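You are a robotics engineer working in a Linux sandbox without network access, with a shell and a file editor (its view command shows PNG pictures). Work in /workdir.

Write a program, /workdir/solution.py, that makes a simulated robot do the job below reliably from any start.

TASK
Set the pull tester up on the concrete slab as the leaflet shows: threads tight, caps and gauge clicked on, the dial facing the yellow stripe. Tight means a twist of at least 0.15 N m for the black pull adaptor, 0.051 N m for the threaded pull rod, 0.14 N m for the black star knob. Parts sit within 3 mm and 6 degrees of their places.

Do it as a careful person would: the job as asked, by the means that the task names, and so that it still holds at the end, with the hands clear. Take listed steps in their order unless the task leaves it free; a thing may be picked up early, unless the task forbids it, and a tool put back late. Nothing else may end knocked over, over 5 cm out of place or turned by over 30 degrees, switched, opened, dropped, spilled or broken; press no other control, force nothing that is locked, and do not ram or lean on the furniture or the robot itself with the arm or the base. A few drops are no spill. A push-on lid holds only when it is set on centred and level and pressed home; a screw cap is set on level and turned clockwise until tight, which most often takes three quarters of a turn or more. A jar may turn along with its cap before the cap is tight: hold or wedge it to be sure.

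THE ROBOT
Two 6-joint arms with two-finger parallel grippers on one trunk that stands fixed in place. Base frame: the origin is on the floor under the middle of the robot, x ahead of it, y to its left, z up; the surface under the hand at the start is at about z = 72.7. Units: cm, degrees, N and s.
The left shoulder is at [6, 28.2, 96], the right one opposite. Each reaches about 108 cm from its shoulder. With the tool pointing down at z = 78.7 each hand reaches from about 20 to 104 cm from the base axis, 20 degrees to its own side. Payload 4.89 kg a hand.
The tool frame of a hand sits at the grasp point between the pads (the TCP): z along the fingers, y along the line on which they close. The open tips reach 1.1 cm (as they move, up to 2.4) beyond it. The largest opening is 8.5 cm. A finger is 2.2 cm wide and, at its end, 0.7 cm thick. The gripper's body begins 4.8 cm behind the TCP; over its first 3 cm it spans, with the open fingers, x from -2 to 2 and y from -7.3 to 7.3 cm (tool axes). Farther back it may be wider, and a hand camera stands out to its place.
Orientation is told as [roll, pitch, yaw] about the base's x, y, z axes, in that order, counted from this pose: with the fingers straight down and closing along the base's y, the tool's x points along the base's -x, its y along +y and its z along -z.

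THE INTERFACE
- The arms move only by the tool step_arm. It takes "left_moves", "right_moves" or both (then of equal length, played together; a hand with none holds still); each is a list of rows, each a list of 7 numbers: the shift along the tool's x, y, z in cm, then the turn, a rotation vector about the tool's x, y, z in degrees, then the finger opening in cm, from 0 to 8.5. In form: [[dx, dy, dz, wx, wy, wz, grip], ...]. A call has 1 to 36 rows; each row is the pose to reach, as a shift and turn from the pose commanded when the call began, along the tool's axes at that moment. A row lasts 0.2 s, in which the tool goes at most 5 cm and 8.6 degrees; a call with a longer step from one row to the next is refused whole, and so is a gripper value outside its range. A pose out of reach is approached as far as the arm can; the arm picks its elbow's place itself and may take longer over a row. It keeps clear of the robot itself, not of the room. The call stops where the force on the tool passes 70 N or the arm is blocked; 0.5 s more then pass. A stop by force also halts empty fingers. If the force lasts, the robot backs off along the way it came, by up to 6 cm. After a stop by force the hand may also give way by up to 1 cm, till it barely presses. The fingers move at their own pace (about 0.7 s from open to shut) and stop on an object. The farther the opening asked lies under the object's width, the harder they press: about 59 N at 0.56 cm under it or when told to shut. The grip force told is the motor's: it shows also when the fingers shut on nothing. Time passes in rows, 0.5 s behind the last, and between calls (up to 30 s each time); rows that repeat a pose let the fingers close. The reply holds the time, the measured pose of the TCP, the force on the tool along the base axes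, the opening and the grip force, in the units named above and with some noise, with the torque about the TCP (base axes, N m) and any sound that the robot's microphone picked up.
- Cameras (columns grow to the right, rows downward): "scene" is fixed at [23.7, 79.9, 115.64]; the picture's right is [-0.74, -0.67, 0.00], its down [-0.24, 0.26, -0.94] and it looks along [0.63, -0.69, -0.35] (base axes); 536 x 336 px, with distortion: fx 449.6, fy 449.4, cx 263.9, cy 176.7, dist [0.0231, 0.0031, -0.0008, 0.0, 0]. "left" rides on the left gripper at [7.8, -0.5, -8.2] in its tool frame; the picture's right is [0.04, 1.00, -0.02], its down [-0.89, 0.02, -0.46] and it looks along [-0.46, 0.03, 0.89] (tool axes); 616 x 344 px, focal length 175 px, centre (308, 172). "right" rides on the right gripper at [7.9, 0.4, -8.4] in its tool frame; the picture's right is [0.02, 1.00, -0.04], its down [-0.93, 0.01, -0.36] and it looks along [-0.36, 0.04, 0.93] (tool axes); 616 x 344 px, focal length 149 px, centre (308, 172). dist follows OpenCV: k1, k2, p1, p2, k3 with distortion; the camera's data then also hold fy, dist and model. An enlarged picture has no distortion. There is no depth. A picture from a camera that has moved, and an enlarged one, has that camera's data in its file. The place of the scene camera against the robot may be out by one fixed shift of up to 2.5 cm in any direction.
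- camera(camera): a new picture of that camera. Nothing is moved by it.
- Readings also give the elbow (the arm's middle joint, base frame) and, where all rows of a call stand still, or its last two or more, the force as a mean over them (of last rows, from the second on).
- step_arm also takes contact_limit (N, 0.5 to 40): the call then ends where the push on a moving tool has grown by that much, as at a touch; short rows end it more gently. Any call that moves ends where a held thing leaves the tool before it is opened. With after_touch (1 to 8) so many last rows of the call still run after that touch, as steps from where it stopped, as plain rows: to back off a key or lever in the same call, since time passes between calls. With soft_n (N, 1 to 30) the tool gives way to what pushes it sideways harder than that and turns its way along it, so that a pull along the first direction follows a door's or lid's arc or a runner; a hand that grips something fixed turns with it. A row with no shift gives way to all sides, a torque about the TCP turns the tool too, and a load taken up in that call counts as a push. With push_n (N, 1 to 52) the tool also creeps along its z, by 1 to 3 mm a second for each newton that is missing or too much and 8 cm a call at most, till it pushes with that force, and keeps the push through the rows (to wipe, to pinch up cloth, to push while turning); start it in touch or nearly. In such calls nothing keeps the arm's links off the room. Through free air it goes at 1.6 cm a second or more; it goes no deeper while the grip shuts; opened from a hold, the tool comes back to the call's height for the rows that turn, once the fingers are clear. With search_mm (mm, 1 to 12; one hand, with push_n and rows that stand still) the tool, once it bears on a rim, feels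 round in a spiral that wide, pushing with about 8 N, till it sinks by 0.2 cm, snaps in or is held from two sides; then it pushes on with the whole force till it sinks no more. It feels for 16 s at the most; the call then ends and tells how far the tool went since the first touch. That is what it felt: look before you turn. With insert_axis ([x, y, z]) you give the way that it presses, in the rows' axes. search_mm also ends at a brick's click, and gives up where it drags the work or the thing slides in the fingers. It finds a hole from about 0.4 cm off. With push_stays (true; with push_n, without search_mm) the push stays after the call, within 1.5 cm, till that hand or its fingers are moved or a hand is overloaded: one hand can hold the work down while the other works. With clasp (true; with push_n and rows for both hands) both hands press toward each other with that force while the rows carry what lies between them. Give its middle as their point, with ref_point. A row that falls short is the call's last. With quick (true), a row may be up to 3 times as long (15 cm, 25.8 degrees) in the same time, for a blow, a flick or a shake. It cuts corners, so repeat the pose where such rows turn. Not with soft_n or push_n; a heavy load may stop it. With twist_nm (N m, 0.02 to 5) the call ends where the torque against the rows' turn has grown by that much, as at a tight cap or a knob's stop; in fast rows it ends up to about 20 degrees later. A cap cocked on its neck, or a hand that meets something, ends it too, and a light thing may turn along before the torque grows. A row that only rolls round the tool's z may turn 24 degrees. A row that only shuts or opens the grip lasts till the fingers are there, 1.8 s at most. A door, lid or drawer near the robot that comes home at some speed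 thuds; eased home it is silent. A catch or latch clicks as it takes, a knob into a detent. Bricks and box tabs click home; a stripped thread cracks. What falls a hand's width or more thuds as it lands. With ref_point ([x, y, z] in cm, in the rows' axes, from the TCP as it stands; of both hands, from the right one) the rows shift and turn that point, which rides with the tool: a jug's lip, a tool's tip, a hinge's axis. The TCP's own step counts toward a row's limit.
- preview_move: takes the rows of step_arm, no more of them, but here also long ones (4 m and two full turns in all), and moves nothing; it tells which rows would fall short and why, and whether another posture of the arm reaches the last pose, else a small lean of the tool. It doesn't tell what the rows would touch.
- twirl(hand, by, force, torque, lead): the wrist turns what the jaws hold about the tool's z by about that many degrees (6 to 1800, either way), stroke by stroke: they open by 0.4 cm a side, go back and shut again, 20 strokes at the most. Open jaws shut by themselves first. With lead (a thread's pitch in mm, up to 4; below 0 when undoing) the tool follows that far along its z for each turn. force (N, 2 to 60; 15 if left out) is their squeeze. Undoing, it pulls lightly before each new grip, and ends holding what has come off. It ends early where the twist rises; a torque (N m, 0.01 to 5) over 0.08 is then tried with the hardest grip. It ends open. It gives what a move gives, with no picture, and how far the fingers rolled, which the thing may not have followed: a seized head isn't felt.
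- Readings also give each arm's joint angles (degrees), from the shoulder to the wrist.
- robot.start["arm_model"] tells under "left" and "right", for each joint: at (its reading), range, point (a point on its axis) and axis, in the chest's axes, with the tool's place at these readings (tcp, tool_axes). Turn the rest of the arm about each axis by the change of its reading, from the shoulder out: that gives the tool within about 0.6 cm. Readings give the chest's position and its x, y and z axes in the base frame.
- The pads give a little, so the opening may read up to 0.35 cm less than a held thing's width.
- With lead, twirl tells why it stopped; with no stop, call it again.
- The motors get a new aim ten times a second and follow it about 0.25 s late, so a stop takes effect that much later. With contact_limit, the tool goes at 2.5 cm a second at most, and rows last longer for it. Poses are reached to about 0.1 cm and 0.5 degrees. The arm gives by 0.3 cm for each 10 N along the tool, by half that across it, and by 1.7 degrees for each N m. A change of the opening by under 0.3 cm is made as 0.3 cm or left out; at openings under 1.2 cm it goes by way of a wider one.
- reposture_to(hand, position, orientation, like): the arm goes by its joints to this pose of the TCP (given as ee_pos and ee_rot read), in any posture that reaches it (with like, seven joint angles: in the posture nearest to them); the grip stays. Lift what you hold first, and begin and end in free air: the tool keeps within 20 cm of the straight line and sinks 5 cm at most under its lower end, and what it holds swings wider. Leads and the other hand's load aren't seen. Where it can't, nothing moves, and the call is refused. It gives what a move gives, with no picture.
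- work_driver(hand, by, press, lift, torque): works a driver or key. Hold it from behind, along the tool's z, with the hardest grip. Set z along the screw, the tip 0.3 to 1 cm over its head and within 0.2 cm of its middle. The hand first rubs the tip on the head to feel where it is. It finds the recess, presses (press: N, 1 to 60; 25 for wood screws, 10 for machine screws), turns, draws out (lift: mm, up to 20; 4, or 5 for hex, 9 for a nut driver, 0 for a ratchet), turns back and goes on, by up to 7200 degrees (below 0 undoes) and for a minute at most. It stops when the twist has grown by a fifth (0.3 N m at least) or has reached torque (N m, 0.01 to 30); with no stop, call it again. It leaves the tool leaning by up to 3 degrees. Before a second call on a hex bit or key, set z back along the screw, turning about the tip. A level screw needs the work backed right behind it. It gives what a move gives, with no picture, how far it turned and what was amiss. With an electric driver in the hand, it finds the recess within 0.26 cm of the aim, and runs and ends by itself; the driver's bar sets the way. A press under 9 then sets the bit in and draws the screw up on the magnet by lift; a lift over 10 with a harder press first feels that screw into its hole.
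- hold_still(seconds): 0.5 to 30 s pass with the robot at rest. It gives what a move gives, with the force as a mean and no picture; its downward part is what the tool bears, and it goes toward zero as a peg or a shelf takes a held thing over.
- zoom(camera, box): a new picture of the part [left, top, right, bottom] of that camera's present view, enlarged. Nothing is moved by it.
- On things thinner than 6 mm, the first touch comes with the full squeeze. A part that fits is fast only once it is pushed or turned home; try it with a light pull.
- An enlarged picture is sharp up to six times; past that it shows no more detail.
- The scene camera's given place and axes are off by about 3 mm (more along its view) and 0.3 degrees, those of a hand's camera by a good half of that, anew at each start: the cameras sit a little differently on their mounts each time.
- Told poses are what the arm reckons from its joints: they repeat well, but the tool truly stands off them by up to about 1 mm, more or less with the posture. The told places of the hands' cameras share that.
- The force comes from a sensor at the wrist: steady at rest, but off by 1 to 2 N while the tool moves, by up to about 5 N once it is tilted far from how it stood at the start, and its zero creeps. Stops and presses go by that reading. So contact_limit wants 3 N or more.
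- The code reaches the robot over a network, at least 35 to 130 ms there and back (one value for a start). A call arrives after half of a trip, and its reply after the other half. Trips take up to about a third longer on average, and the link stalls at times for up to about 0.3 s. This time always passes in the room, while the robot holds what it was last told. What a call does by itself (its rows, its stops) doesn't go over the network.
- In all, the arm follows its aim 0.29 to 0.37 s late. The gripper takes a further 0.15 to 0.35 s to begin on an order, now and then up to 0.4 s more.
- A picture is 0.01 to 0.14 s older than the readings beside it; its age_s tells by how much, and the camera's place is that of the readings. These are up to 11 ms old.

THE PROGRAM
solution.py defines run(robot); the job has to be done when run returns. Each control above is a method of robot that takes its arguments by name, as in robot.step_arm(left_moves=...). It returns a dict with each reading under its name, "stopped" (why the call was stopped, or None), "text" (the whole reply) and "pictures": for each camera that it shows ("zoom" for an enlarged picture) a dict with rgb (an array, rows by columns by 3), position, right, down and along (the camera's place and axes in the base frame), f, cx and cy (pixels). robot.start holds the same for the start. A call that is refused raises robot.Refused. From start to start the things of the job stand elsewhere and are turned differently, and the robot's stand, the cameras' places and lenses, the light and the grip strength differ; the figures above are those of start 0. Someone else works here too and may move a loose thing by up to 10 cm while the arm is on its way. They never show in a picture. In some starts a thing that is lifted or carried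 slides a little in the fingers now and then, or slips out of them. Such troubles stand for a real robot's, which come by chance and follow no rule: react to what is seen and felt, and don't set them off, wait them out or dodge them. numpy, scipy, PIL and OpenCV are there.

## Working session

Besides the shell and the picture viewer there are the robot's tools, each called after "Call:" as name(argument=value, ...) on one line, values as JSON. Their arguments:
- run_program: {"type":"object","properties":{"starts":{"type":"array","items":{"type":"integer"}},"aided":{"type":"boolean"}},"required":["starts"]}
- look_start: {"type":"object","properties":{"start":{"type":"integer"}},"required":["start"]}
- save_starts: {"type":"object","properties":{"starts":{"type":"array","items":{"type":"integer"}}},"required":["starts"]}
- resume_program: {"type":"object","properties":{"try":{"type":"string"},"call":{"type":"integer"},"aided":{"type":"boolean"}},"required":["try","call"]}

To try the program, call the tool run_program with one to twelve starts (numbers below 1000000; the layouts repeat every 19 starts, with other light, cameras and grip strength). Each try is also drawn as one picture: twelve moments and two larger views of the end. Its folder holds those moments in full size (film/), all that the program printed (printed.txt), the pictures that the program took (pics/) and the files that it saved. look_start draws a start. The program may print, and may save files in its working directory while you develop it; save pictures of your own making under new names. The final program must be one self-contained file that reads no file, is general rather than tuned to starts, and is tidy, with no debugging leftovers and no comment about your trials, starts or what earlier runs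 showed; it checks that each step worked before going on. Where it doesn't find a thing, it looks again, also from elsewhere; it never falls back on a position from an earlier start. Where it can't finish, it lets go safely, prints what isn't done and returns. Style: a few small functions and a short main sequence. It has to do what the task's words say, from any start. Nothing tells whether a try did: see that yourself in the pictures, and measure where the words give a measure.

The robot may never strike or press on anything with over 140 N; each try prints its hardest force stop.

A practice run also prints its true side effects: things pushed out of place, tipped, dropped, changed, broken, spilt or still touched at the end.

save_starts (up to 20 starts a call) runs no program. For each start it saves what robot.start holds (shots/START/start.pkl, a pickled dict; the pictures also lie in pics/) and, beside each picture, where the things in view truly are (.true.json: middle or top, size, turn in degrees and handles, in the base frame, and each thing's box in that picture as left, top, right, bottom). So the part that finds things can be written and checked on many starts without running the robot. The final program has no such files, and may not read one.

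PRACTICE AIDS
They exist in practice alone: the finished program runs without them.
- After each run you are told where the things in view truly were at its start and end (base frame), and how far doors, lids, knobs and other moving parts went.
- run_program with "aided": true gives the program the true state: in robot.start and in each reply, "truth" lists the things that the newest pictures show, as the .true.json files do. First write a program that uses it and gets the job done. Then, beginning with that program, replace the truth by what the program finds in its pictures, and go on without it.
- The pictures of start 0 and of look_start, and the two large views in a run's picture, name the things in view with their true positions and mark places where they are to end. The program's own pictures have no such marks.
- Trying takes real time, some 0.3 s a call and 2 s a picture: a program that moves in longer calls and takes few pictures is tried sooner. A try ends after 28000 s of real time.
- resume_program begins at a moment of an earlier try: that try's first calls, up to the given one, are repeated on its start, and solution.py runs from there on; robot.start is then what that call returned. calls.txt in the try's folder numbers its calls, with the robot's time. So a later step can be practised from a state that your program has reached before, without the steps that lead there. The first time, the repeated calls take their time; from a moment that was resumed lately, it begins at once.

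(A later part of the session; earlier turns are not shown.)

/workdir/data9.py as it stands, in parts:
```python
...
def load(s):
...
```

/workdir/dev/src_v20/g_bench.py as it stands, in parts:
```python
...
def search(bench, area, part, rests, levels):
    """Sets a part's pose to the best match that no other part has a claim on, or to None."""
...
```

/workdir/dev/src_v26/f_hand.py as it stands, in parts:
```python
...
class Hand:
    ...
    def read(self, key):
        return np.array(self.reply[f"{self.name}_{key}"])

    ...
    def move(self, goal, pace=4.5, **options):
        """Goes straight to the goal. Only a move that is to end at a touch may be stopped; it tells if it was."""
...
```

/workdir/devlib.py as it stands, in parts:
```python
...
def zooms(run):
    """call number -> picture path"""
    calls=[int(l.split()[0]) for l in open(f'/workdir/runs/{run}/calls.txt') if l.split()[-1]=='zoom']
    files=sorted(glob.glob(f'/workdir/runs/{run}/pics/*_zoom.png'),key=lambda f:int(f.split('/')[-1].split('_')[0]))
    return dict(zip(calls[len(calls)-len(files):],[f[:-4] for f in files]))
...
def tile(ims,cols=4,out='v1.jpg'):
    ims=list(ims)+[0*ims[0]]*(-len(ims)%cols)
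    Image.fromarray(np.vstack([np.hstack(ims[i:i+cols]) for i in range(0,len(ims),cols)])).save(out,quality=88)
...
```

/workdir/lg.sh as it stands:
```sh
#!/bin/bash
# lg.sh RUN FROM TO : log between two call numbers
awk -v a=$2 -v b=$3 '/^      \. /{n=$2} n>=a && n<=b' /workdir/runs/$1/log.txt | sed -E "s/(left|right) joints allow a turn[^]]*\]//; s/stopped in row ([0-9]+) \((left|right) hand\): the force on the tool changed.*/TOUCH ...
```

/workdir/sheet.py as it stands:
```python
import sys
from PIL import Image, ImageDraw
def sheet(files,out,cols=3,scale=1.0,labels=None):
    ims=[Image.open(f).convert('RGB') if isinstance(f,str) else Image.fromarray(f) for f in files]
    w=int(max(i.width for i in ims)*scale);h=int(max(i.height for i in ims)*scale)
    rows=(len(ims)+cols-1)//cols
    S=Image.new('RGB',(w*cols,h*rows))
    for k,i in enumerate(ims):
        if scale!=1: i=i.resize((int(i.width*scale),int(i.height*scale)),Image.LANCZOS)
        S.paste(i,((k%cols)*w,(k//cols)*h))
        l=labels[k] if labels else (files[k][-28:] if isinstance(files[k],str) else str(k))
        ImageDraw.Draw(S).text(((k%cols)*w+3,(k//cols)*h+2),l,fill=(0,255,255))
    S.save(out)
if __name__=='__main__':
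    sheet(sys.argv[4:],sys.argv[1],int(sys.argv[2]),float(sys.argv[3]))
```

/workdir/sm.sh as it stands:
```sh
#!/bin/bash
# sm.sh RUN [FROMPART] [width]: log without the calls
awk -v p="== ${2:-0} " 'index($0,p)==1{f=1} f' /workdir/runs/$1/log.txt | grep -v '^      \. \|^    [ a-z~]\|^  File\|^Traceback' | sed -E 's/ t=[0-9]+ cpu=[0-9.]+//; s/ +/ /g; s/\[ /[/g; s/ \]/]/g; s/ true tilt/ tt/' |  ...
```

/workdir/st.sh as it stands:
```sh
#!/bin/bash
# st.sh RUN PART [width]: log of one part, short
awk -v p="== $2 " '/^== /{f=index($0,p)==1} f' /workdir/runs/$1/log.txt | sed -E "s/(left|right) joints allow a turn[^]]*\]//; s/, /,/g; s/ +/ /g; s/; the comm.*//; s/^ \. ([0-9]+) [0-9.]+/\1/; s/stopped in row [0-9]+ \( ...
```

```bash
cd /workdir
./st.sh 026_start8 1 125 | sed -n '17,28p'; echo; ./st.sh 026_start18 0 170 | grep -v "^[0-9]" | head -9; ./sm.sh 026_start18 6 170 | grep -B4 -A3 "didn't get onto" | head -12;  for s in 2 3 5; do ./sm.sh 026_start$s 0 150 | grep -B2 -A4 "^The.*lie as" | grep "plan_\|seek\|inspect"; done
```

```text
151 l [71.49,-0.01,83.91] [0.1,-0.1,-20.9] F [0.0,-0.3,0.0] T 0.02 g 2.83 0.0 
152 l [71.48,-0.01,83.94] [0.0,-0.1,39.2] F [0.2,0.3,0.3] T 0.03 g 2.83 0.5 
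153 l [71.49,-0.04,84.05] [-0.1,-0.2,39.2] F [0.8,-0.3,2.1] T 0.02 g 1.65 0.6 
154 l tw0.14 [71.7,0.06,84.27] [0.3,-0.2,-138.8] F [1.9,2.6,7.9] T 0.1 g 1.65 0.1 
155 l [71.7,0.07,84.32] [0.3,-0.2,-138.8] F [0.1,0.2,-1.3] T 0.03 g 2.83 0.0 
156 l [71.38,-0.12,83.8] [0.3,0.3,17.6] F [0.0,0.7,-0.1] T 0.05 g 2.83 0.0 
157 l [71.37,-0.12,83.81] [0.3,0.3,41.1] F [-0.4,-0.6,-0.2] T 0.02 g 2.83 0.0 
158 l [71.36,-0.13,83.82] [0.3,0.3,41.0] F [0.1,-0.2,-0.1] T 0.02 g 1.65 0.2 stopped in row 2 (left hand): the held thing lef
The adaptor: it slipped out of the fingers.
159 l [71.37,-0.12,83.81] [0.3,0.3,41.1] F [0.3,0.2,-0.4] T 0.03 g 3.24 0.1 
160 l [71.39,-0.12,87.83] [0.3,0.3,41.1] F [0.3,0.4,-1.2] T 0.02 g 3.24 0.0 
161 l [71.38,-0.12,107.0] [0.3,0.3,41.1] F [0.6,-0.1,-0.6] T 0.02 g 3.24 0.0 

== 0 foot plate call 109 t=134.4
 plan_seating [109] foot plate left grasp [-3.69 0. 2.38] pick [36.03 25.52 76.38] yaw 85.5 tilt 0.0 put [57.85 7.96 81.93] yaw -49.0 tilt 0.0
 follow_slab [114] left q 0.58 moved [-0.02 0.03] 0.10 err [(([0.05,0.1 ]),(0.1))]
 inspect [117] foot plate q [0.67 0.7 0.67] [36.27 29.16 74. ] yaw 85.2 tilt 0.0 err [-0.03 -0.04 -0.05] true tilt 0
 sight_load [125] foot plate q [0.6 0.74 0.74] SLID [-0.01 0.04 -0.01] [0. 0.14 0.06] err [-0.02 0.14 -0.02] true tilt 0
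 lower [130] True off [-0.26 0.4 -0.08]
The foot plate: it didn't get onto its seat.
 put_back [137] 
 follow_slab [146] left q 0.15 moved [-0.23 0.33] -0.52 err [(([0.02,0.13]),(0.6))]
 plan_seating [438] cap left grasp [0. 0. 2.69] pick [41.98 3.78 76.69] yaw -14.4 tilt 0.0 put [64.08 0.78 90.17] yaw -19.5 tilt 0.0
 inspect [441] cap q [0.71 0.72 0.57] [41.88 3.83 74.] yaw 0.2 tilt 0.0 err [-0.02 0.03 -0.02] tt 0
 sight_load [449] cap q [0.64 0.81 0.82] SLID [-0.02 -0.02 0.1] [-0.01 -0.39 -0.] err [0.06 0.05 -0.09] tt 0
 lower [454] True off [-0.4 -0.34 0.14]
The cap: it didn't get onto its seat.
 put_back [460] 
 follow_slab [470] left q 0.28 moved [-0.04 0.06] -0.22 err [(([0.07, 0.1]), (0.3))]
 matches [480] cap px5 q 0.77 [41.98 3.91 74.] yaw -93.4 tilt 0.0 err [0.08 0.11 -0.02] tt 0
 inspect !! it doesn't lie as it did [412] fits [0.04 0.04 0.05]
 seek [448] cap [56.47 -25.37 73.92] yaw 0.9 tilt 0.0 err [0.07 0.03 -0.06] tt 0
 plan_seating [127] adaptor left grasp [0. 0. 3.83] pick [76.93 0.83 76.33] yaw 7.0 tilt 0.0 put [59.29 8.23 81.95] yaw -24.9 tilt 0.0
 inspect !! it doesn't lie as it did [131] fits [0.02 0.02 0.02]
 seek [167] adaptor [72.34 -1.74 72.5] yaw 41.2 tilt 0.0 err [-0.06 0.16 -0.] tt 0
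 plan_relay [600] gauge right grasp [-1.3 -0. -0.28] pick [72.29 -37.11 75.47] yaw -40.3 tilt 0.0 put [80.39 -2.68 75.46] yaw -60.0 tilt 0.0
 inspect !! it doesn't lie as it did [604] fits [0.02 0.02 0.02]
 seek [639] gauge [63.06 -39.87 74.17] yaw -103.6 tilt 90.0 err [-0.05 0.02 -0.03] tt 90
```

```bash
cd /workdir; ./st.sh 026_start8 1 125 | sed -n '6,16p'; echo; ./lg.sh 026_start18 126 130 200; ./lg.sh 026_start18 450 455 200; diff -rq src dev/src_v26
```

```text
 inspect [140] adaptor q [0.73 0.75 0.4 ] [60.86 7.56 73.05] yaw 34.9 tilt 0.0 err [ 0.06 0.06 -0. ] true tilt 0
141 l [60.85,7.58,79.63] [0.0,-0.1,-55.0] F [0.6,0.5,0.1] T 0.04 g 3.43 0.1 
142 l cl6 [60.85,7.58,76.92] [0.0,-0.1,-55.0] F [1.4,0.5,0.0] T 0.04 g 3.43 0.1 
143 l [60.85,7.58,76.92] [0.0,-0.1,-55.0] F [1.2,0.1,0.0] T 0.04 g 1.84 64.1 
145 l [60.85,7.5,79.66] [0.0,-0.1,-55.0] F [0.1,0.6,-1.3] T -0.01 g 1.84 64.6 
146 l [60.88,7.5,86.14] [0.0,-0.1,-55.0] F [0.6,0.4,-0.8] T 0.02 g 1.84 64.9 
147 l [71.52,-0.05,86.18] [0.0,-0.1,-20.9] F [-0.4,1.0,-1.6] T 0.02 g 1.84 65.2 
 sight_load [148] adaptor q [0.64 0.73 0.73] [0. 0. 0.] [-0. -0. -0.] err [0.04 0.04 0.06] true tilt 0
149 l [71.49,-0.0,84.46] [0.1,-0.1,-20.9] F [0.4,0.7,-0.5] T 0.03 g 1.84 64.7 
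150 l cl3.5 [71.5,-0.01,83.92] [0.1,-0.1,-20.9] F [0.0,-0.1,0.1] T 0.02 g 1.84 64.7 STOP
 lower [150] True off [-0.01 -0.05 1.21]

126 192.2 l  [57.7,7.88,83.91] [0.1,-0.2,-49.3] F [-0.1,0.3,-3.8] T 0.01 g 5.01 33.8 
127 193.9 l {'contact_limit': 3.5} [57.79,7.94,83.31] [0.1,0.0,-48.8] F [0.5,1.1,-3.8] T 0.05 g 5.01 33.7  TOUCH
128 211.9 l {'push_n': 8,'search_mm': 4} [57.63,8.34,81.83] [0.2,-0.5,-50.4] F [3.2,4.9,7.0] T 0.5 g 5.01 33.4  the left tool went since the first touch: [-0.16,0.39,-0.12]
129 213.0 l  [57.62,8.33,81.84] [0.3,-0.6,-50.3] F [5.2,6.2,3.1] T 0.51 g 5.01 33.7 
130 214.1 l {'contact_limit': 3.5} [57.54,8.34,81.83] [0.2,-0.4,-49.8] F [1.7,1.2,-4.1] T 0.15 g 5.01 33.9  TOUCH
  lower [130 t=214 cpu=0.0] True off [-0.26  0.4  -0.08]
The foot plate: it didn't get onto its seat.
450 924.2 l  [64.07,0.79,91.63] [0.0,0.1,-19.4] F [-0.9,0.1,-1.1] T 0.05 g 1.99 34.0 
451 926.0 l {'contact_limit': 3.5} [64.04,0.76,90.84] [0.4,0.4,-19.4] F [-1.5,-0.4,-0.3] T 0.03 g 1.99 33.4  TOUCH
452 943.5 l {'push_n': 8,'search_mm': 4} [63.69,0.5,90.4] [0.4,0.2,-19.9] F [2.0,2.8,5.9] T 0.02 g 1.99 33.9  the left tool went since the first touch: [-0.37,-0.22,0.05]
453 944.6 l  [63.65,0.46,90.41] [0.4,0.3,-19.9] F [1.3,2.7,3.8] T 0.03 g 1.99 33.4 
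454 945.8 l {'contact_limit': 3.5} [63.68,0.46,90.41] [0.3,0.6,-19.9] F [0.3,1.6,0.8] T 0.0 g 1.99 33.8  TOUCH
  lower [454 t=946 cpu=0.0] True off [-0.4  -0.34  0.14]
The cap: it didn't get onto its seat.
455 946.9 l  [63.49,0.4,94.37] [0.2,0.7,-19.9] F [-1.1,1.1,-1.1] T 0.02 g 1.99 33.8 
```

```bash
cd /workdir && grep -c "heard: pop" runs/026*/log.txt | tr '\n' ' ' | sed 's/runs.026_start//g; s/.log.txt//g'; echo; cat > t14.py <<'E'
import glob,re,pickle
for f in sorted(glob.glob('runs/02[026]*/log.txt')):
    try: s=pickle.load(open(f.replace('log.txt','stateS.pkl'),'rb'))[1]['size']
    except Exception: continue
    part=None; out=[]; prev=''; L=open(f).read().split('\n')
    for i,l in enumerate(L):
        if l.startswith('== '): part=l.split()[1]
        if part in('1','2','12') and l.startswith('  lower'):
            o=[float(v) for v in l.split('off')[1].strip(' []\n').split()]
            F=lambda l:[float(v) for v in re.search(r'F \[([^\]]*)\]',l).group(1).split(',')]
            if o[2]>.4: out.append(f"{dict(zip(('1','2','12'),'ARK'))[part]} {o[2]/s:.2f} dF{F(L[i-1])[2]-F(L[i-2])[2]:+.1f}")
    print(f.split('/')[1],f'{s:.2f}',' | '.join(out))
E
python3 t14.py; python3 -c "
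from devlib import *
z=sorted(zooms('026_start8')); c=[k for k in z if 147<k<175 or 205<k<219]; print(c)
ims=[]
for k in (148,c[2],174,218):
    im=np.array(Image.open(zooms('026_start8')[k]+'.png').convert('RGB'))
    ims.append(cv2.resize(im if k==148 else im[100:244,179:437],(500,280),interpolation=cv2.INTER_CUBIC))
tile(ims,2)"
```

```text
0:0 12:0 15:1 17:0 18:0 2:1 3:0 5:0 8:0 9:0 
020_start0 1.02 
020_start12 1.06 
020_start13 1.06 
020_start14 1.04 A 0.64 dF+1.9 | R 1.15 dF-0.9 | K 1.15 dF+1.3
020_start15 1.04 A 0.75 dF+0.5 | R 1.02 dF-1.1
020_start18 0.92 A 0.76 dF+1.5 | R 1.19 dF+1.9 | K 1.20 dF+0.2
020_start3 0.93 A 1.08 dF-0.7 | R 1.31 dF+0.9 | K 1.35 dF+0.4
020_start4 1.05 A 0.70 dF+0.6 | R 0.93 dF+1.9 | K 0.95 dF+0.9
020_start5 0.93 A 0.81 dF+0.8 | R 0.94 dF+1.2 | K 0.89 dF+1.0
020_start8 0.97 A 0.80 dF+0.0 | R 1.05 dF+1.0
020_start9 1.08 
022_start0 1.02 A 0.84 dF+1.0 | R 1.22 dF-0.7
022_start10 1.03 A 0.75 dF+1.3 | R 0.99 dF+1.3 | K 1.02 dF+1.4
022_start11 0.94 A 0.68 dF-0.2 | R 1.30 dF+0.9 | K 1.35 dF+0.7
022_start12 1.06 
022_start13 1.07 A 1.08 dF-0.3 | R 1.28 dF+0.1 | K 1.30 dF+1.2
022_start2 1.07 A 0.77 dF+0.9 | R 1.06 dF+1.1 | K 1.04 dF+1.5
022_start5 0.93 A 1.04 dF-0.5 | R 0.94 dF+0.9 | K 0.95 dF+1.2
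022_start6 1.07 A 0.81 dF+0.9 | R 1.11 dF-0.9 | K 1.10 dF+1.4
022_start7 1.01 A 0.87 dF+0.8 | R 0.90 dF+1.3 | K 0.89 dF+1.2
022_start9 1.08 A 0.61 dF+1.0 | R 1.14 dF-0.4
026_start0 1.02 A 0.84 dF+0.9 | R 1.23 dF+1.1 | K 1.24 dF-2.4
026_start12 1.06 A 0.85 dF+0.5 | R 1.02 dF+2.1 | K 0.96 dF+0.2
026_start15 1.03 A 0.77 dF+0.8 | R 1.01 dF+1.3 | K 1.01 dF-1.5
026_start17 0.93 A 0.68 dF+0.8 | R 1.20 dF+1.1
026_start18 0.92 A 0.75 dF+0.6 | R 1.19 dF+0.9 | K 1.24 dF+1.0
026_start2 1.07 A 0.79 dF+1.2 | R 1.09 dF+1.0 | K 1.11 dF+1.0
026_start3 0.94 A 0.85 dF+1.3 | R 1.29 dF+0.3 | K 1.30 dF+2.0
026_start5 0.93 A 0.81 dF+0.7 | R 0.84 dF+1.5 | K 0.95 dF+0.7
026_start8 0.97 A 1.25 dF+0.6 | A 0.71 dF+1.2 | R 1.15 dF+1.3 | K 1.05 dF-0.2
026_start9 1.07 A 0.62 dF+1.8 | R 1.14 dF-0.9 | K 1.19 dF+1.3
[148, 163, 166, 169, 171, 174, 209, 211, 213, 215, 218]
```

View /workdir/v1.jpg

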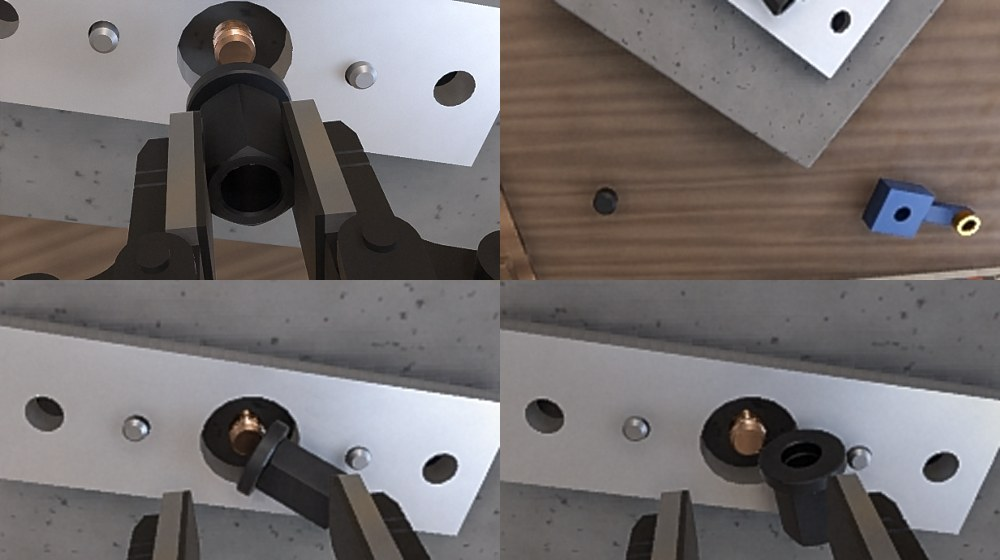

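```bash
cd /workdir && wc -l src/*.py && cat src/i_job.py
```

```text
   67 src/a_geometry.py
  172 src/b_shapes.py
  120 src/c_vision.py
   70 src/d_search.py
   40 src/e_calib.py
  170 src/f_hand.py
  319 src/g_bench.py
  267 src/h_handle.py
  226 src/i_job.py
 1451 total
# ---------------------------------------------------------------- making parts fast

def come_over(bench, part, tools, width):
    """Brings the hand that can best take one of these poses to just above the part. Gives both."""
    room = bench.room(part)
    options = [(strain(hand, tool, width, room, rise_over(part, part.pose, tool) - .5) + 8 * (hand is not bench.busy),
                hand, tool) for hand in bench.hands for tool in tools]
    cost, hand, tool = min(options, key=lambda option: option[0])
    if cost == np.inf:
        raise Trouble("neither hand reaches it from above")
    hover = shift(z=rise_over(part, part.pose, tool) - 0.5)
    travel(bench, hand, hover @ tool, width and ajar(width))
    tool = sight_slab(bench, hand) @ tool
    hand.move(hover @ tool)
    return hand, tool


def reach_around(bench, part, places, width):
    """Lowers open fingers around a seated part, leaning only where the reach asks for it. Gives the hand."""
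    seat = bench.slab.pose @ part.seat
    trued = shift(*seat[:2, 3], part.pose[2, 3]) @ turn(z=bearing(part.pose[:3, 0]))
    tools = [trued @ place @ turn(y=lean) @ shift(z=PINCH) @ DOWNWARD for place in places for lean in (0, -20)]
    hand, tool = come_over(bench, part, tools, width)
    hand.move(tool, pace=0.4, contact_limit=6)
    return hand


def sweep_of(hand):
    """How far a hand can turn a part in one stroke."""
    return 180 if hand.pose[2, 2] < -0.99 else 60


def tighten(hand, twist):
    """Creeps on clockwise with the hardest grip. Tells if the wrist came to feel this twist."""
    hand.grip(hand.read("finger_gap") + 0.6)
    zero = hand.read("wrist_torque")[2]
    hand.grip(0)
    while hand.roll > -0.45 * sweep_of(hand) - 45:
        if hand.spin(10, 0.3, twist_nm=max(0.08, twist + zero - hand.read("wrist_torque")[2])):
            return True
    return False


def screw_down(bench, part):
    """Turns a part clockwise, stroke by stroke and so gently that the slab stays, until it is tight."""
    hand, kind, pitch = bench.busy, part.kind, 0.18 * bench.size
    place, width = kind.grips[0][0], kind.grips[0][1] * bench.size
    if hand.load and (hand.pose[2, 2] > -0.9997 or norm((hand.pose - part.pose)[:2, 3]) > 0.2):
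        let_go(hand, part)
    if not hand.load:
        places = [turn(z=spin) @ at_height(place, place[2, 3] * bench.size) for spin in range(0, 360, kind.period)]
        hand = reach_around(bench, part, places, width)
    hand.load, sweep, tight = None, sweep_of(hand), False
    first = hand.pose if sweep < 180 else shift(*hand.pose[:3, 3]) @ turn(z=hand.read("ee_rot")[2]) @ DOWNWARD
    for _ in range(4320 // sweep):
        depth = hand.pose[2, 3]
        hand.grip(1.16 * width + 0.7)
        turned, back = bearing(hand.pose[:3, 1]) - bearing(first[:3, 1]), (0.4 * sweep + 33 - hand.roll) // 60 * 60
        hand.move(at_height(swivelled(first, turned + back), depth))
        hand.grip(width - 0.15)
        tight = hand.spin(sweep - 2, 5, pitch, twist_nm=0.45 * kind.twist) and tighten(hand, kind.twist)
        if tight:
            break
    part.pose = bench.slab.pose @ part.seat
    let_go(hand, part)
    if not tight:
        raise Trouble("its thread didn't come tight")


def ease_up(hand):
    """Lifts the held gauge a little in its socket, pulling it off its catch if it has clicked in too early."""
    start, zero, pulled = hand.pose, hand.read("ft_force")[2], 0
    while pulled < 0.3 or 3 < zero - hand.read("ft_force")[2] < 45 and pulled < 2.2:
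        hand.nudge(-0.15)
        pulled += 0.15
    free = zero - hand.read("ft_force")[2] < 3
    if not free:
        hand.nudge(pulled)
    if not (free and lower(hand, start, 0.5, 0.25)):
        raise Trouble("it sits fast in its socket")


def face_stripe(bench, gauge):
    """Takes the gauge by its faces and turns it in its socket until the dial faces the stripe."""
    places = [shift(z=0.7) @ turn(z=side) for side in (90, -90)]
    for _ in range(4):
        wanted = wrap(bearing((bench.slab.pose @ gauge.seat)[:3, 0]) - bearing(gauge.pose[:3, 0]))
        if abs(wanted) < 2:
            return
        hand = reach_around(bench, gauge, places, 2.2 * bench.size)
        hand.grip(0)
        ease_up(hand)
        angle = np.clip(hand.roll + wanted, -0.9 * sweep_of(hand), 0.9 * sweep_of(hand)) - hand.roll
        hand.spin(-angle, 6)
        gauge.pose = about(gauge.pose[:3, 3], turn(z=angle)) @ gauge.pose
        let_go(hand, gauge)
    raise Trouble("its dial doesn't come round to the stripe")


def press_home(bench, part):
    """Presses on a part with the shut fingertips, harder and harder, until it is heard to click."""
    top = bench.slab.pose @ part.seat @ shift(z=part.shape.points[:, 2].max())
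    tools = [top @ turn(z=yaw) @ turn(y=lean) @ shift(1.0 if lean else 0.0, 0, tip(0)) @ DOWNWARD
             for yaw in range(0, 360, 30) for lean in (0, -10, -20, -30)]
    hand, tool = come_over(bench, part, tools, 0)
    hand.grip(0)
    hand.move(shift(z=-0.3) @ tool, pace=0.2, contact_limit=4)
    cocked, depth = hand.pose[2, 3] - tool[2, 3] > 0.47, 0
    if cocked:
        hand.push(8, 3, search_mm=5)
    while depth < 3.4 and hand.read("ft_force")[2] < 56 and not (cocked or bench.clicked):
        hand.nudge(0.2)
        depth += 0.2
    hand.nudge(-depth - 1)
    hand.opening = 7
    hand.move(hand.within_reach(shift(z=2.5) @ tool))
    if not bench.clicked:
        raise Trouble("it sat cocked and was rubbed to settle it" if cocked else "it didn't click")


# ---------------------------------------------------------------- the job

def confirm(bench, part):
    """Looks whether a part sits in its place."""
    hand, shape = bench.busy, part.shape
    sight_slab(bench, hand)
    seat = bench.slab.pose @ part.seat
    view = hand.look(carry(seat, shape.middle), shape.radius + 1)
    spins = range(0, 60, 10) if part.kind.period in (36, 60) else [0]
    pose, quality = max((fit([view], shape, seat @ turn(z=spin), np.array([.01, .01, .1, 0, 0, 3, 0]))
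                         for spin in spins), key=lambda result: result[1])
    askew = part.kind.period >= 180 and abs(turn_of(inv(seat) @ pose)[2]) > 5
    part.pose = None if quality < 0.25 or askew or norm((pose - seat)[:3, 3]) > 0.3 else pose
    if part.pose is None:
        raise Trouble("it doesn't sit in its place")


def fetch_early(bench, part):
    """Brings a part nearer if it will be out of reach once the tester stands in the way."""
    later = things_at_turn(bench, part)
    for _ in range(4):
        if plan_seating(bench, part, later) or plan_relay(bench, part, later):
            break
        relay(bench, part)


def install(bench, part):
    seat(bench, part)
    if part.kind.twist:
        screw_down(bench, part)
    elif bench.busy.load:
        let_go(bench.busy, part)
    else:
        look_over_slab(bench, bench.busy)
    if part.name == "gauge":
        face_stripe(bench, part)
    if part.kind.clicks:
        press_home(bench, part)
    confirm(bench, part)


def free_hand(bench):
    if bench.busy.load:
        put_back(bench, bench.busy)
    else:
        release(bench.busy, 4)


def recover(bench, part):
    """After a mishap: frees the hand, and sees where the slab and the part are now."""
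    if bench.busy.load:
        part.pose = None
    free_hand(bench)
    point, centre = bench.busy.pose[:3, 3] if part.pose is None else part.middle, bench.slab.pose[:3, 3]
    if not bench.seated(part):
        part.pose = None
    views, bench.sighted_by = circle(bench, centre, 20), None
    follow_slab(bench, views, Area(views, centre, 26, per_cm=3))
    if part.pose is None:
        seek(bench, part, point)


def persist(bench, part, action):
    """Tries an action on a part until it has worked."""
    for attempt in range(8):
        try:
            if attempt or part.pose is None:
                recover(bench, part)
            if part.pose is None:
                break
            return action(bench, part)
        except Trouble as trouble:
            print(f"The {part.name}: {trouble}.")
    raise Trouble(f"the {part.name} " + ("can't be found" if part.pose is None else "can't be put in place"))


def prepare(bench):
    for attempt in range(3):
        try:
            if attempt:
                free_hand(bench)
            return take_stock(bench)
        except Trouble as trouble:
            print(f"Looking about: {trouble}.")
    raise Trouble("the things of the job weren't found")


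def run(robot):
    bench, done = Bench(robot), 0
    try:
        prepare(bench)
        for part in bench.parts:
            persist(bench, part, fetch_early)
        for part in bench.parts:
            bench.sounds.clear()
            persist(bench, part, install)
            done += 1
        print("The pull tester is set up.")
    except Trouble as trouble:
        print(f"Giving up, since {trouble}. Not in place: {', '.join(name for name, *_ in SEATS[done:])}.")
        with suppress(Trouble):
            free_hand(bench)
    with suppress(Trouble):
        travel(bench, bench.busy, bench.busy.home, WIDE)
```

```bash
cd /workdir && cat src/h_handle.py
```

```text
# ---------------------------------------------------------------- choosing a grip

@dataclass
class Plan:
    hand: Hand
    grasp: np.ndarray  # the tool's pose in the part's axes
    width: float
    goal: np.ndarray   # the part's pose at the end


def ajar(width):
    """The opening with which the fingers pass a part of this width."""
    return min(WIDE, width + 1.6)


def rise_over(part, pose, tool):
    """How far the tool has to rise for the fingertips to be clear above the part."""
    return max(2.5, carry(pose, part.shape.points)[:, 2].max() + 3.5 - tool[2, 3])


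def strain(hand, tool, width, room, rise):
    """How awkward a pose of the tool is: infinite where the arm can't take it or would touch something."""
    lean, opening = np.degrees(np.arccos(np.clip(-tool[2, 2], -1, 1))), width and ajar(width)
    if lean > 68 or not (hand.reaches(tool) and hand.reaches(shift(z=rise) @ tool)):
        return np.inf
    gaps = room.gaps(*hand.spheres(tool @ shift(z=tip(width) - tip(opening)), opening))
    corners, roll = hand.posture(tool)
    cramped = np.maximum([8 * (0.45 - gaps[4:].min()), 4 * (2 - gaps[16:].min()), abs(roll) - 160, lean - 55], 0).sum()
    return np.inf if gaps.min() < 0 else lean + abs(roll) / 20 + norm(corners[2] - hand.base) / 8 + cramped


def span(shape, grasp, width):
    """How wide a shape is between the pads."""
    x, y, z = carry(inv(grasp), shape.points).T
    return 2 * abs(y[(abs(x) < 1.2) & (z < tip(width) + 0.1)]).max(initial=width / 2)


def grasps(part, size):
    """Ways to hold a part, each with a cost for a poor or shallow grip, and with its width."""
    for rank, (place, width) in enumerate(part.kind.grips):
        place, width = shift(*place[:3, 3] * (size - 1)) @ place, width * size
        flips = (0, 180) if place[0, 3] or part.kind.period == 360 else [0]
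        widest = span(part.shape, place @ shift(z=tip(width) - size) @ DOWNWARD, width) + 0.3
        for flip, tilt, depth in product(flips, range(-180, 180, 5), (1.4, .88, .65, .45, .25, .08)):
            grasp = place @ turn(z=flip) @ turn(y=tilt) @ shift(z=tip(width) - depth * size) @ DOWNWARD
            if span(part.shape, grasp, width) < widest:
                yield 6 * rank - 12 * np.log(depth / 1.4), grasp, width


def choose(bench, part, goals, things, play=0.0, mouth=1.0):
    """The easiest plan to take a part to one of the goals, among these things, or None."""
    def easiest(hand, poses, space, lift, least_rise):
        tools = [shift(z=lift) @ pose @ grasp for pose in poses]
        costs = [strain(hand, tool, width, space, max(least_rise, rise_over(part, pose, tool)))
                 if tool[2, 2] < -0.37 else np.inf for pose, tool in zip(poses, tools)]
        return min(costs), poses[np.argmin(costs)]

    def lean(poses, grasp):
        return np.degrees(np.arccos(np.clip(-(poses @ grasp)[:, 2, 2].min(), -1, 1)))

    starts = np.array([part.pose @ turn(z=spin) for spin in range(0, 360, part.kind.period)])
    goals, with_part, without = np.array(goals), Room(things + [part]), Room(things)
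    options = [(cost + lean(starts, grasp) + lean(goals, grasp), cost, grasp, width)
               for cost, grasp, width in grasps(part, bench.size)
               if max(lean(starts, grasp), lean(goals, grasp)) < 68 and abs(goals[0, 2] @ grasp[:, 1]) < 0.55]
    best, plan = np.inf, None
    for (least, cost, grasp, width), hand in product(sorted(options, key=lambda option: option[0]), bench.hands):
        if least + 10 > best:
            break
        taking, start = easiest(hand, starts, with_part, 0, 0)
        taking += 25 * max(0, -(start @ grasp)[2, 0])
        if cost + taking < best:
            setting, goal = easiest(hand, goals, without, play, mouth + 1 - play)
            if cost + taking + setting < best:
                spin = inv(part.pose) @ start
                best, plan = cost + taking + setting, Plan(hand, spin @ grasp, width, goal @ inv(spin))
    return plan


def plan_seating(bench, part, things):
    kind = part.kind
    goals = [bench.slab.pose @ part.seat @ turn(z=spin) for spin in range(0, 360, kind.spin)]
    return choose(bench, part, goals, things, 0.8 * bench.size * (kind.holders is PEGS), kind.mouth * bench.size)


def free_spots(bench, part):
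    """Roomy places on the table among the parts, first those that both hands reach."""
    spots = level_grid([65, 0, bench.table], (45, 60), 0.5).reshape(-1, 3)
    border = ConvexHull(bench.ground).equations
    spots = spots[(spots[:, :2] @ border[:, :2].T + border[:, 2]).max(1) < 0]
    things = [thing for thing in [bench.slab, *bench.fixtures[2:], *bench.parts] if thing is not part]
    gaps = Room(things).gaps(spots + 0.5 * UP)
    reach = [sum(hand.reaches(shift(*spot + 9 * UP) @ DOWNWARD) for hand in bench.hands) for spot in spots]
    worth = np.minimum(gaps, 11) + 4 * np.array(reach) - norm(spots - part.middle, axis=1) / 15
    worth[gaps < part.shape.radius + 1.5] = -np.inf
    for _ in range(3):
        if worth.max() > -np.inf:
            spot = spots[np.argmax(worth)]
            worth[norm(spots - spot, axis=1) < 15] = -np.inf
            yield spot


def things_at_turn(bench, part):
    """The other things, as they will stand when it is a part's turn."""
    index = bench.parts.index(part)
    built = [replace(other, pose=bench.slab.pose @ other.seat) for other in bench.parts[:index]]
    return bench.fixtures + built + bench.parts[index + 1:]


def plan_relay(bench, part, things):
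    """A plan that sets a part down so that it can be taken to its seat, or at least in the open and more upright."""
    makeshift = None
    for spot, tilt in product(list(free_spots(bench, part)), part.kind.rests):
        goals = [shift(*spot) @ turn(z=yaw) @ resting(part.shape, tilt, 0) for yaw in range(0, 360, 30)]
        plan = choose(bench, part, goals, things)
        if plan:
            makeshift = makeshift or plan
            goals = [goal for goal in goals if plan_seating(bench, replace(part, pose=goal), things_at_turn(bench, part))]
            plan = goals and choose(bench, part, goals, things)
            if plan:
                return plan
    return makeshift


# ---------------------------------------------------------------- taking a part and setting it down

def inspect(hand, part):
    """Measures a part's pose from close by."""
    shape = part.shape
    views = [hand.look(part.pose[:3, 3] if part.kind.brass else part.middle, 1.3 * shape.radius + 0.6)]
    pose, quality = refine(views, part, part.pose)
    tilted, score = fit(views, shape, pose, ANYHOW * (1, 1, .02, 1, 1, 1, 0))
    if score > quality + 0.04:
        pose, quality = tilted, score
    if quality < max(0.33, fit(views, shape, pose @ about(shape.middle, turn(x=180)), ON_LEVEL)[1] - 0.08):
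        raise Trouble("it doesn't lie as it did")
    alike = [pose @ turn(z=spin) for spin in range(0, 360, 1 if part.kind.period == ROUND else part.kind.period)]
    part.pose = min(alike, key=lambda other: norm(other - part.pose))


def view_in_hand(hand, shape, held):
    view = hand.look(carry(hand.pose @ held, shape.middle), shape.radius + 1.2)
    view.pose = inv(hand.pose) @ view.pose
    return view


def take(bench, part, plan):
    """Grips a part and lifts it clear, unless a close look shows that the plan no longer suits it."""
    hand, expected = plan.hand, part.pose
    hover = shift(z=rise_over(part, part.pose, part.pose @ plan.grasp))
    travel(bench, hand, hover @ part.pose @ plan.grasp, ajar(plan.width))
    inspect(hand, part)
    if norm(part.pose - expected) > 0.6:
        return False
    tool = part.pose @ plan.grasp
    hand.move(hover @ tool)
    if hand.move(tool, pace=0.4, contact_limit=6) and hand.pose[2, 3] - tool[2, 3] > 0.2:
        raise Trouble("something is in the fingers' way")
    gap = hand.grip(0)
    if not -0.4 < gap - plan.width < 0.16 * plan.width + 0.1:
        raise Trouble("the fingers didn't close on it")
    off = inv(hand.pose) @ tool
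    held = shift(off[0, 3], 0, off[2, 3]) @ turn(y=turn_of(off)[1]) @ inv(plan.grasp)
    seen, quality = fit([view_in_hand(hand, part.shape, held)], part.shape, held, ANYHOW / 5, reach=0.12)
    hand.load, part.pose = Load(part.shape, held, seen, quality, hand.pose, gap), None
    hand.move(hover @ tool, pace=0.7)
    return True


def sight_load(hand):
    """A held part's pose in the tool's axes. It may have tipped, sunk by its weight, or been squeezed along the pads."""
    load = hand.load
    view, shape, seen = view_in_hand(hand, load.shape, load.seen), load.shape, load.seen
    then, now = (unit(-pose[2, :3] * (1, 0, 1)) for pose in (load.taken, hand.pose))
    stayed, found = fit([view], shape, seen, ANYHOW / 300, reach=0.05)[1], []
    downs = unit(np.linspace(now, then, 1 + int(8 * norm(now - then))))
    for way, least in [(UP, -2.2), *((down, -0.3) for down in downs)]:
        slides = [shift(*way * far) @ about(UP, turn(y=tipped)) @ seen
                  for far in np.arange(least, 3.2, 0.08) for tipped in np.arange(-36, 37, 1.5)]
        pose = best_pose([view], shape.outline(seen, view.eye), slides)
        freedom = np.array([.01 + .06 * norm(now - then), .01, .1, .1, 1, .1, 0])
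        found.append(fit([view], shape, pose, freedom, reach=0.12))
    pose, quality = max(found, key=lambda result: result[1])
    if max(quality, stayed) < max(0.3, 0.72 * load.quality):
        raise Trouble("it isn't in the fingers as it was")
    return pose @ inv(seen) @ load.held if quality > stayed + 0.1 else load.held


def lower(hand, goal, play, short):
    """Lowers a held part, feeling for the opening wherever it meets a rim. Tells if it came to bear near the goal."""
    for _ in range(4):
        touched = hand.move(shift(z=short or -0.6) @ goal, pace=0.2, contact_limit=8 if short else 3.5)
        touch = hand.pose
        if touch[2, 3] - goal[2, 3] < play:
            return touched or short > 0
        hand.push(8, 3, search_mm=4)
        went = (hand.pose - touch)[:3, 3]
        if went[2] > -0.1:
            break
        goal = shift(*went[:2]) @ goal
        hand.move(shift(z=0.1) @ hand.pose)
    return False


def release(hand, rise):
    """Opens the fingers a little and draws them up."""
    hand.load = None
    hand.grip(ajar(hand.read("finger_gap")))
    hand.move(hand.within_reach(shift(z=rise) @ hand.pose), pace=1.5)


def let_go(hand, part):
    release(hand, rise_over(part, part.pose, hand.pose))


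def put_back(bench, hand):
    """Sets what a hand holds down where it was taken."""
    taken, rise = hand.load.taken, 2 + hand.load.shape.radius
    travel(bench, hand, hand.within_reach(shift(z=rise) @ taken), 0)
    hand.move(shift(z=-0.5) @ taken, pace=0.2, contact_limit=3.5)
    release(hand, rise)


def set_down(bench, part, goal, mouth, play, short=0.0):
    """Brings the held part down on its goal. The hand still holds it at the end."""
    hand = bench.busy
    travel(bench, hand, hand.within_reach(shift(z=mouth + 2.2) @ goal @ inv(hand.load.held)), 0)
    for _ in range(3):
        held = sight_load(hand)
        tool = goal @ inv(held)
        if norm(held - hand.load.held) > 0.3 and bench.room().gaps(*hand.spheres(shift(z=play) @ tool, hand.load.gap)).min() < 0:
            raise Trouble("it has slid too far in the fingers")
        hand.move(shift(z=mouth + 0.5) @ tool, pace=1)
        if lower(hand, tool, play, short):
            part.pose = hand.pose @ held
            return
        hand.move(hand.within_reach(at_height(hand.pose, tool[2, 3] + mouth + 1.5)), pace=0.7)
    raise Trouble("it doesn't go down onto its place")


def relay(bench, part):
    """Moves a part to where it is easier to take."""
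    plan = plan_relay(bench, part, bench.things(part))
    if not plan:
        raise Trouble("neither hand has a way to take it")
    if take(bench, part, plan):
        set_down(bench, part, plan.goal, 0.5, 1.5)
        let_go(plan.hand, part)


def seat(bench, part):
    """Takes a part to its seat, if need be by way of other places on the table."""
    kind = part.kind
    for _ in range(7):
        if bench.seated(part) or bench.busy.load:
            break
        plan = plan_seating(bench, part, bench.things(part))
        if not plan:
            relay(bench, part)
            continue
        moved = SAME if bench.sighted_by is plan.hand else look_over_slab(bench, plan.hand)
        if take(bench, part, plan):
            set_down(bench, part, moved @ plan.goal, kind.mouth * bench.size, kind.play * bench.size, kind.short)
    if not bench.seated(part):
        raise Trouble("it didn't get onto its seat")
```

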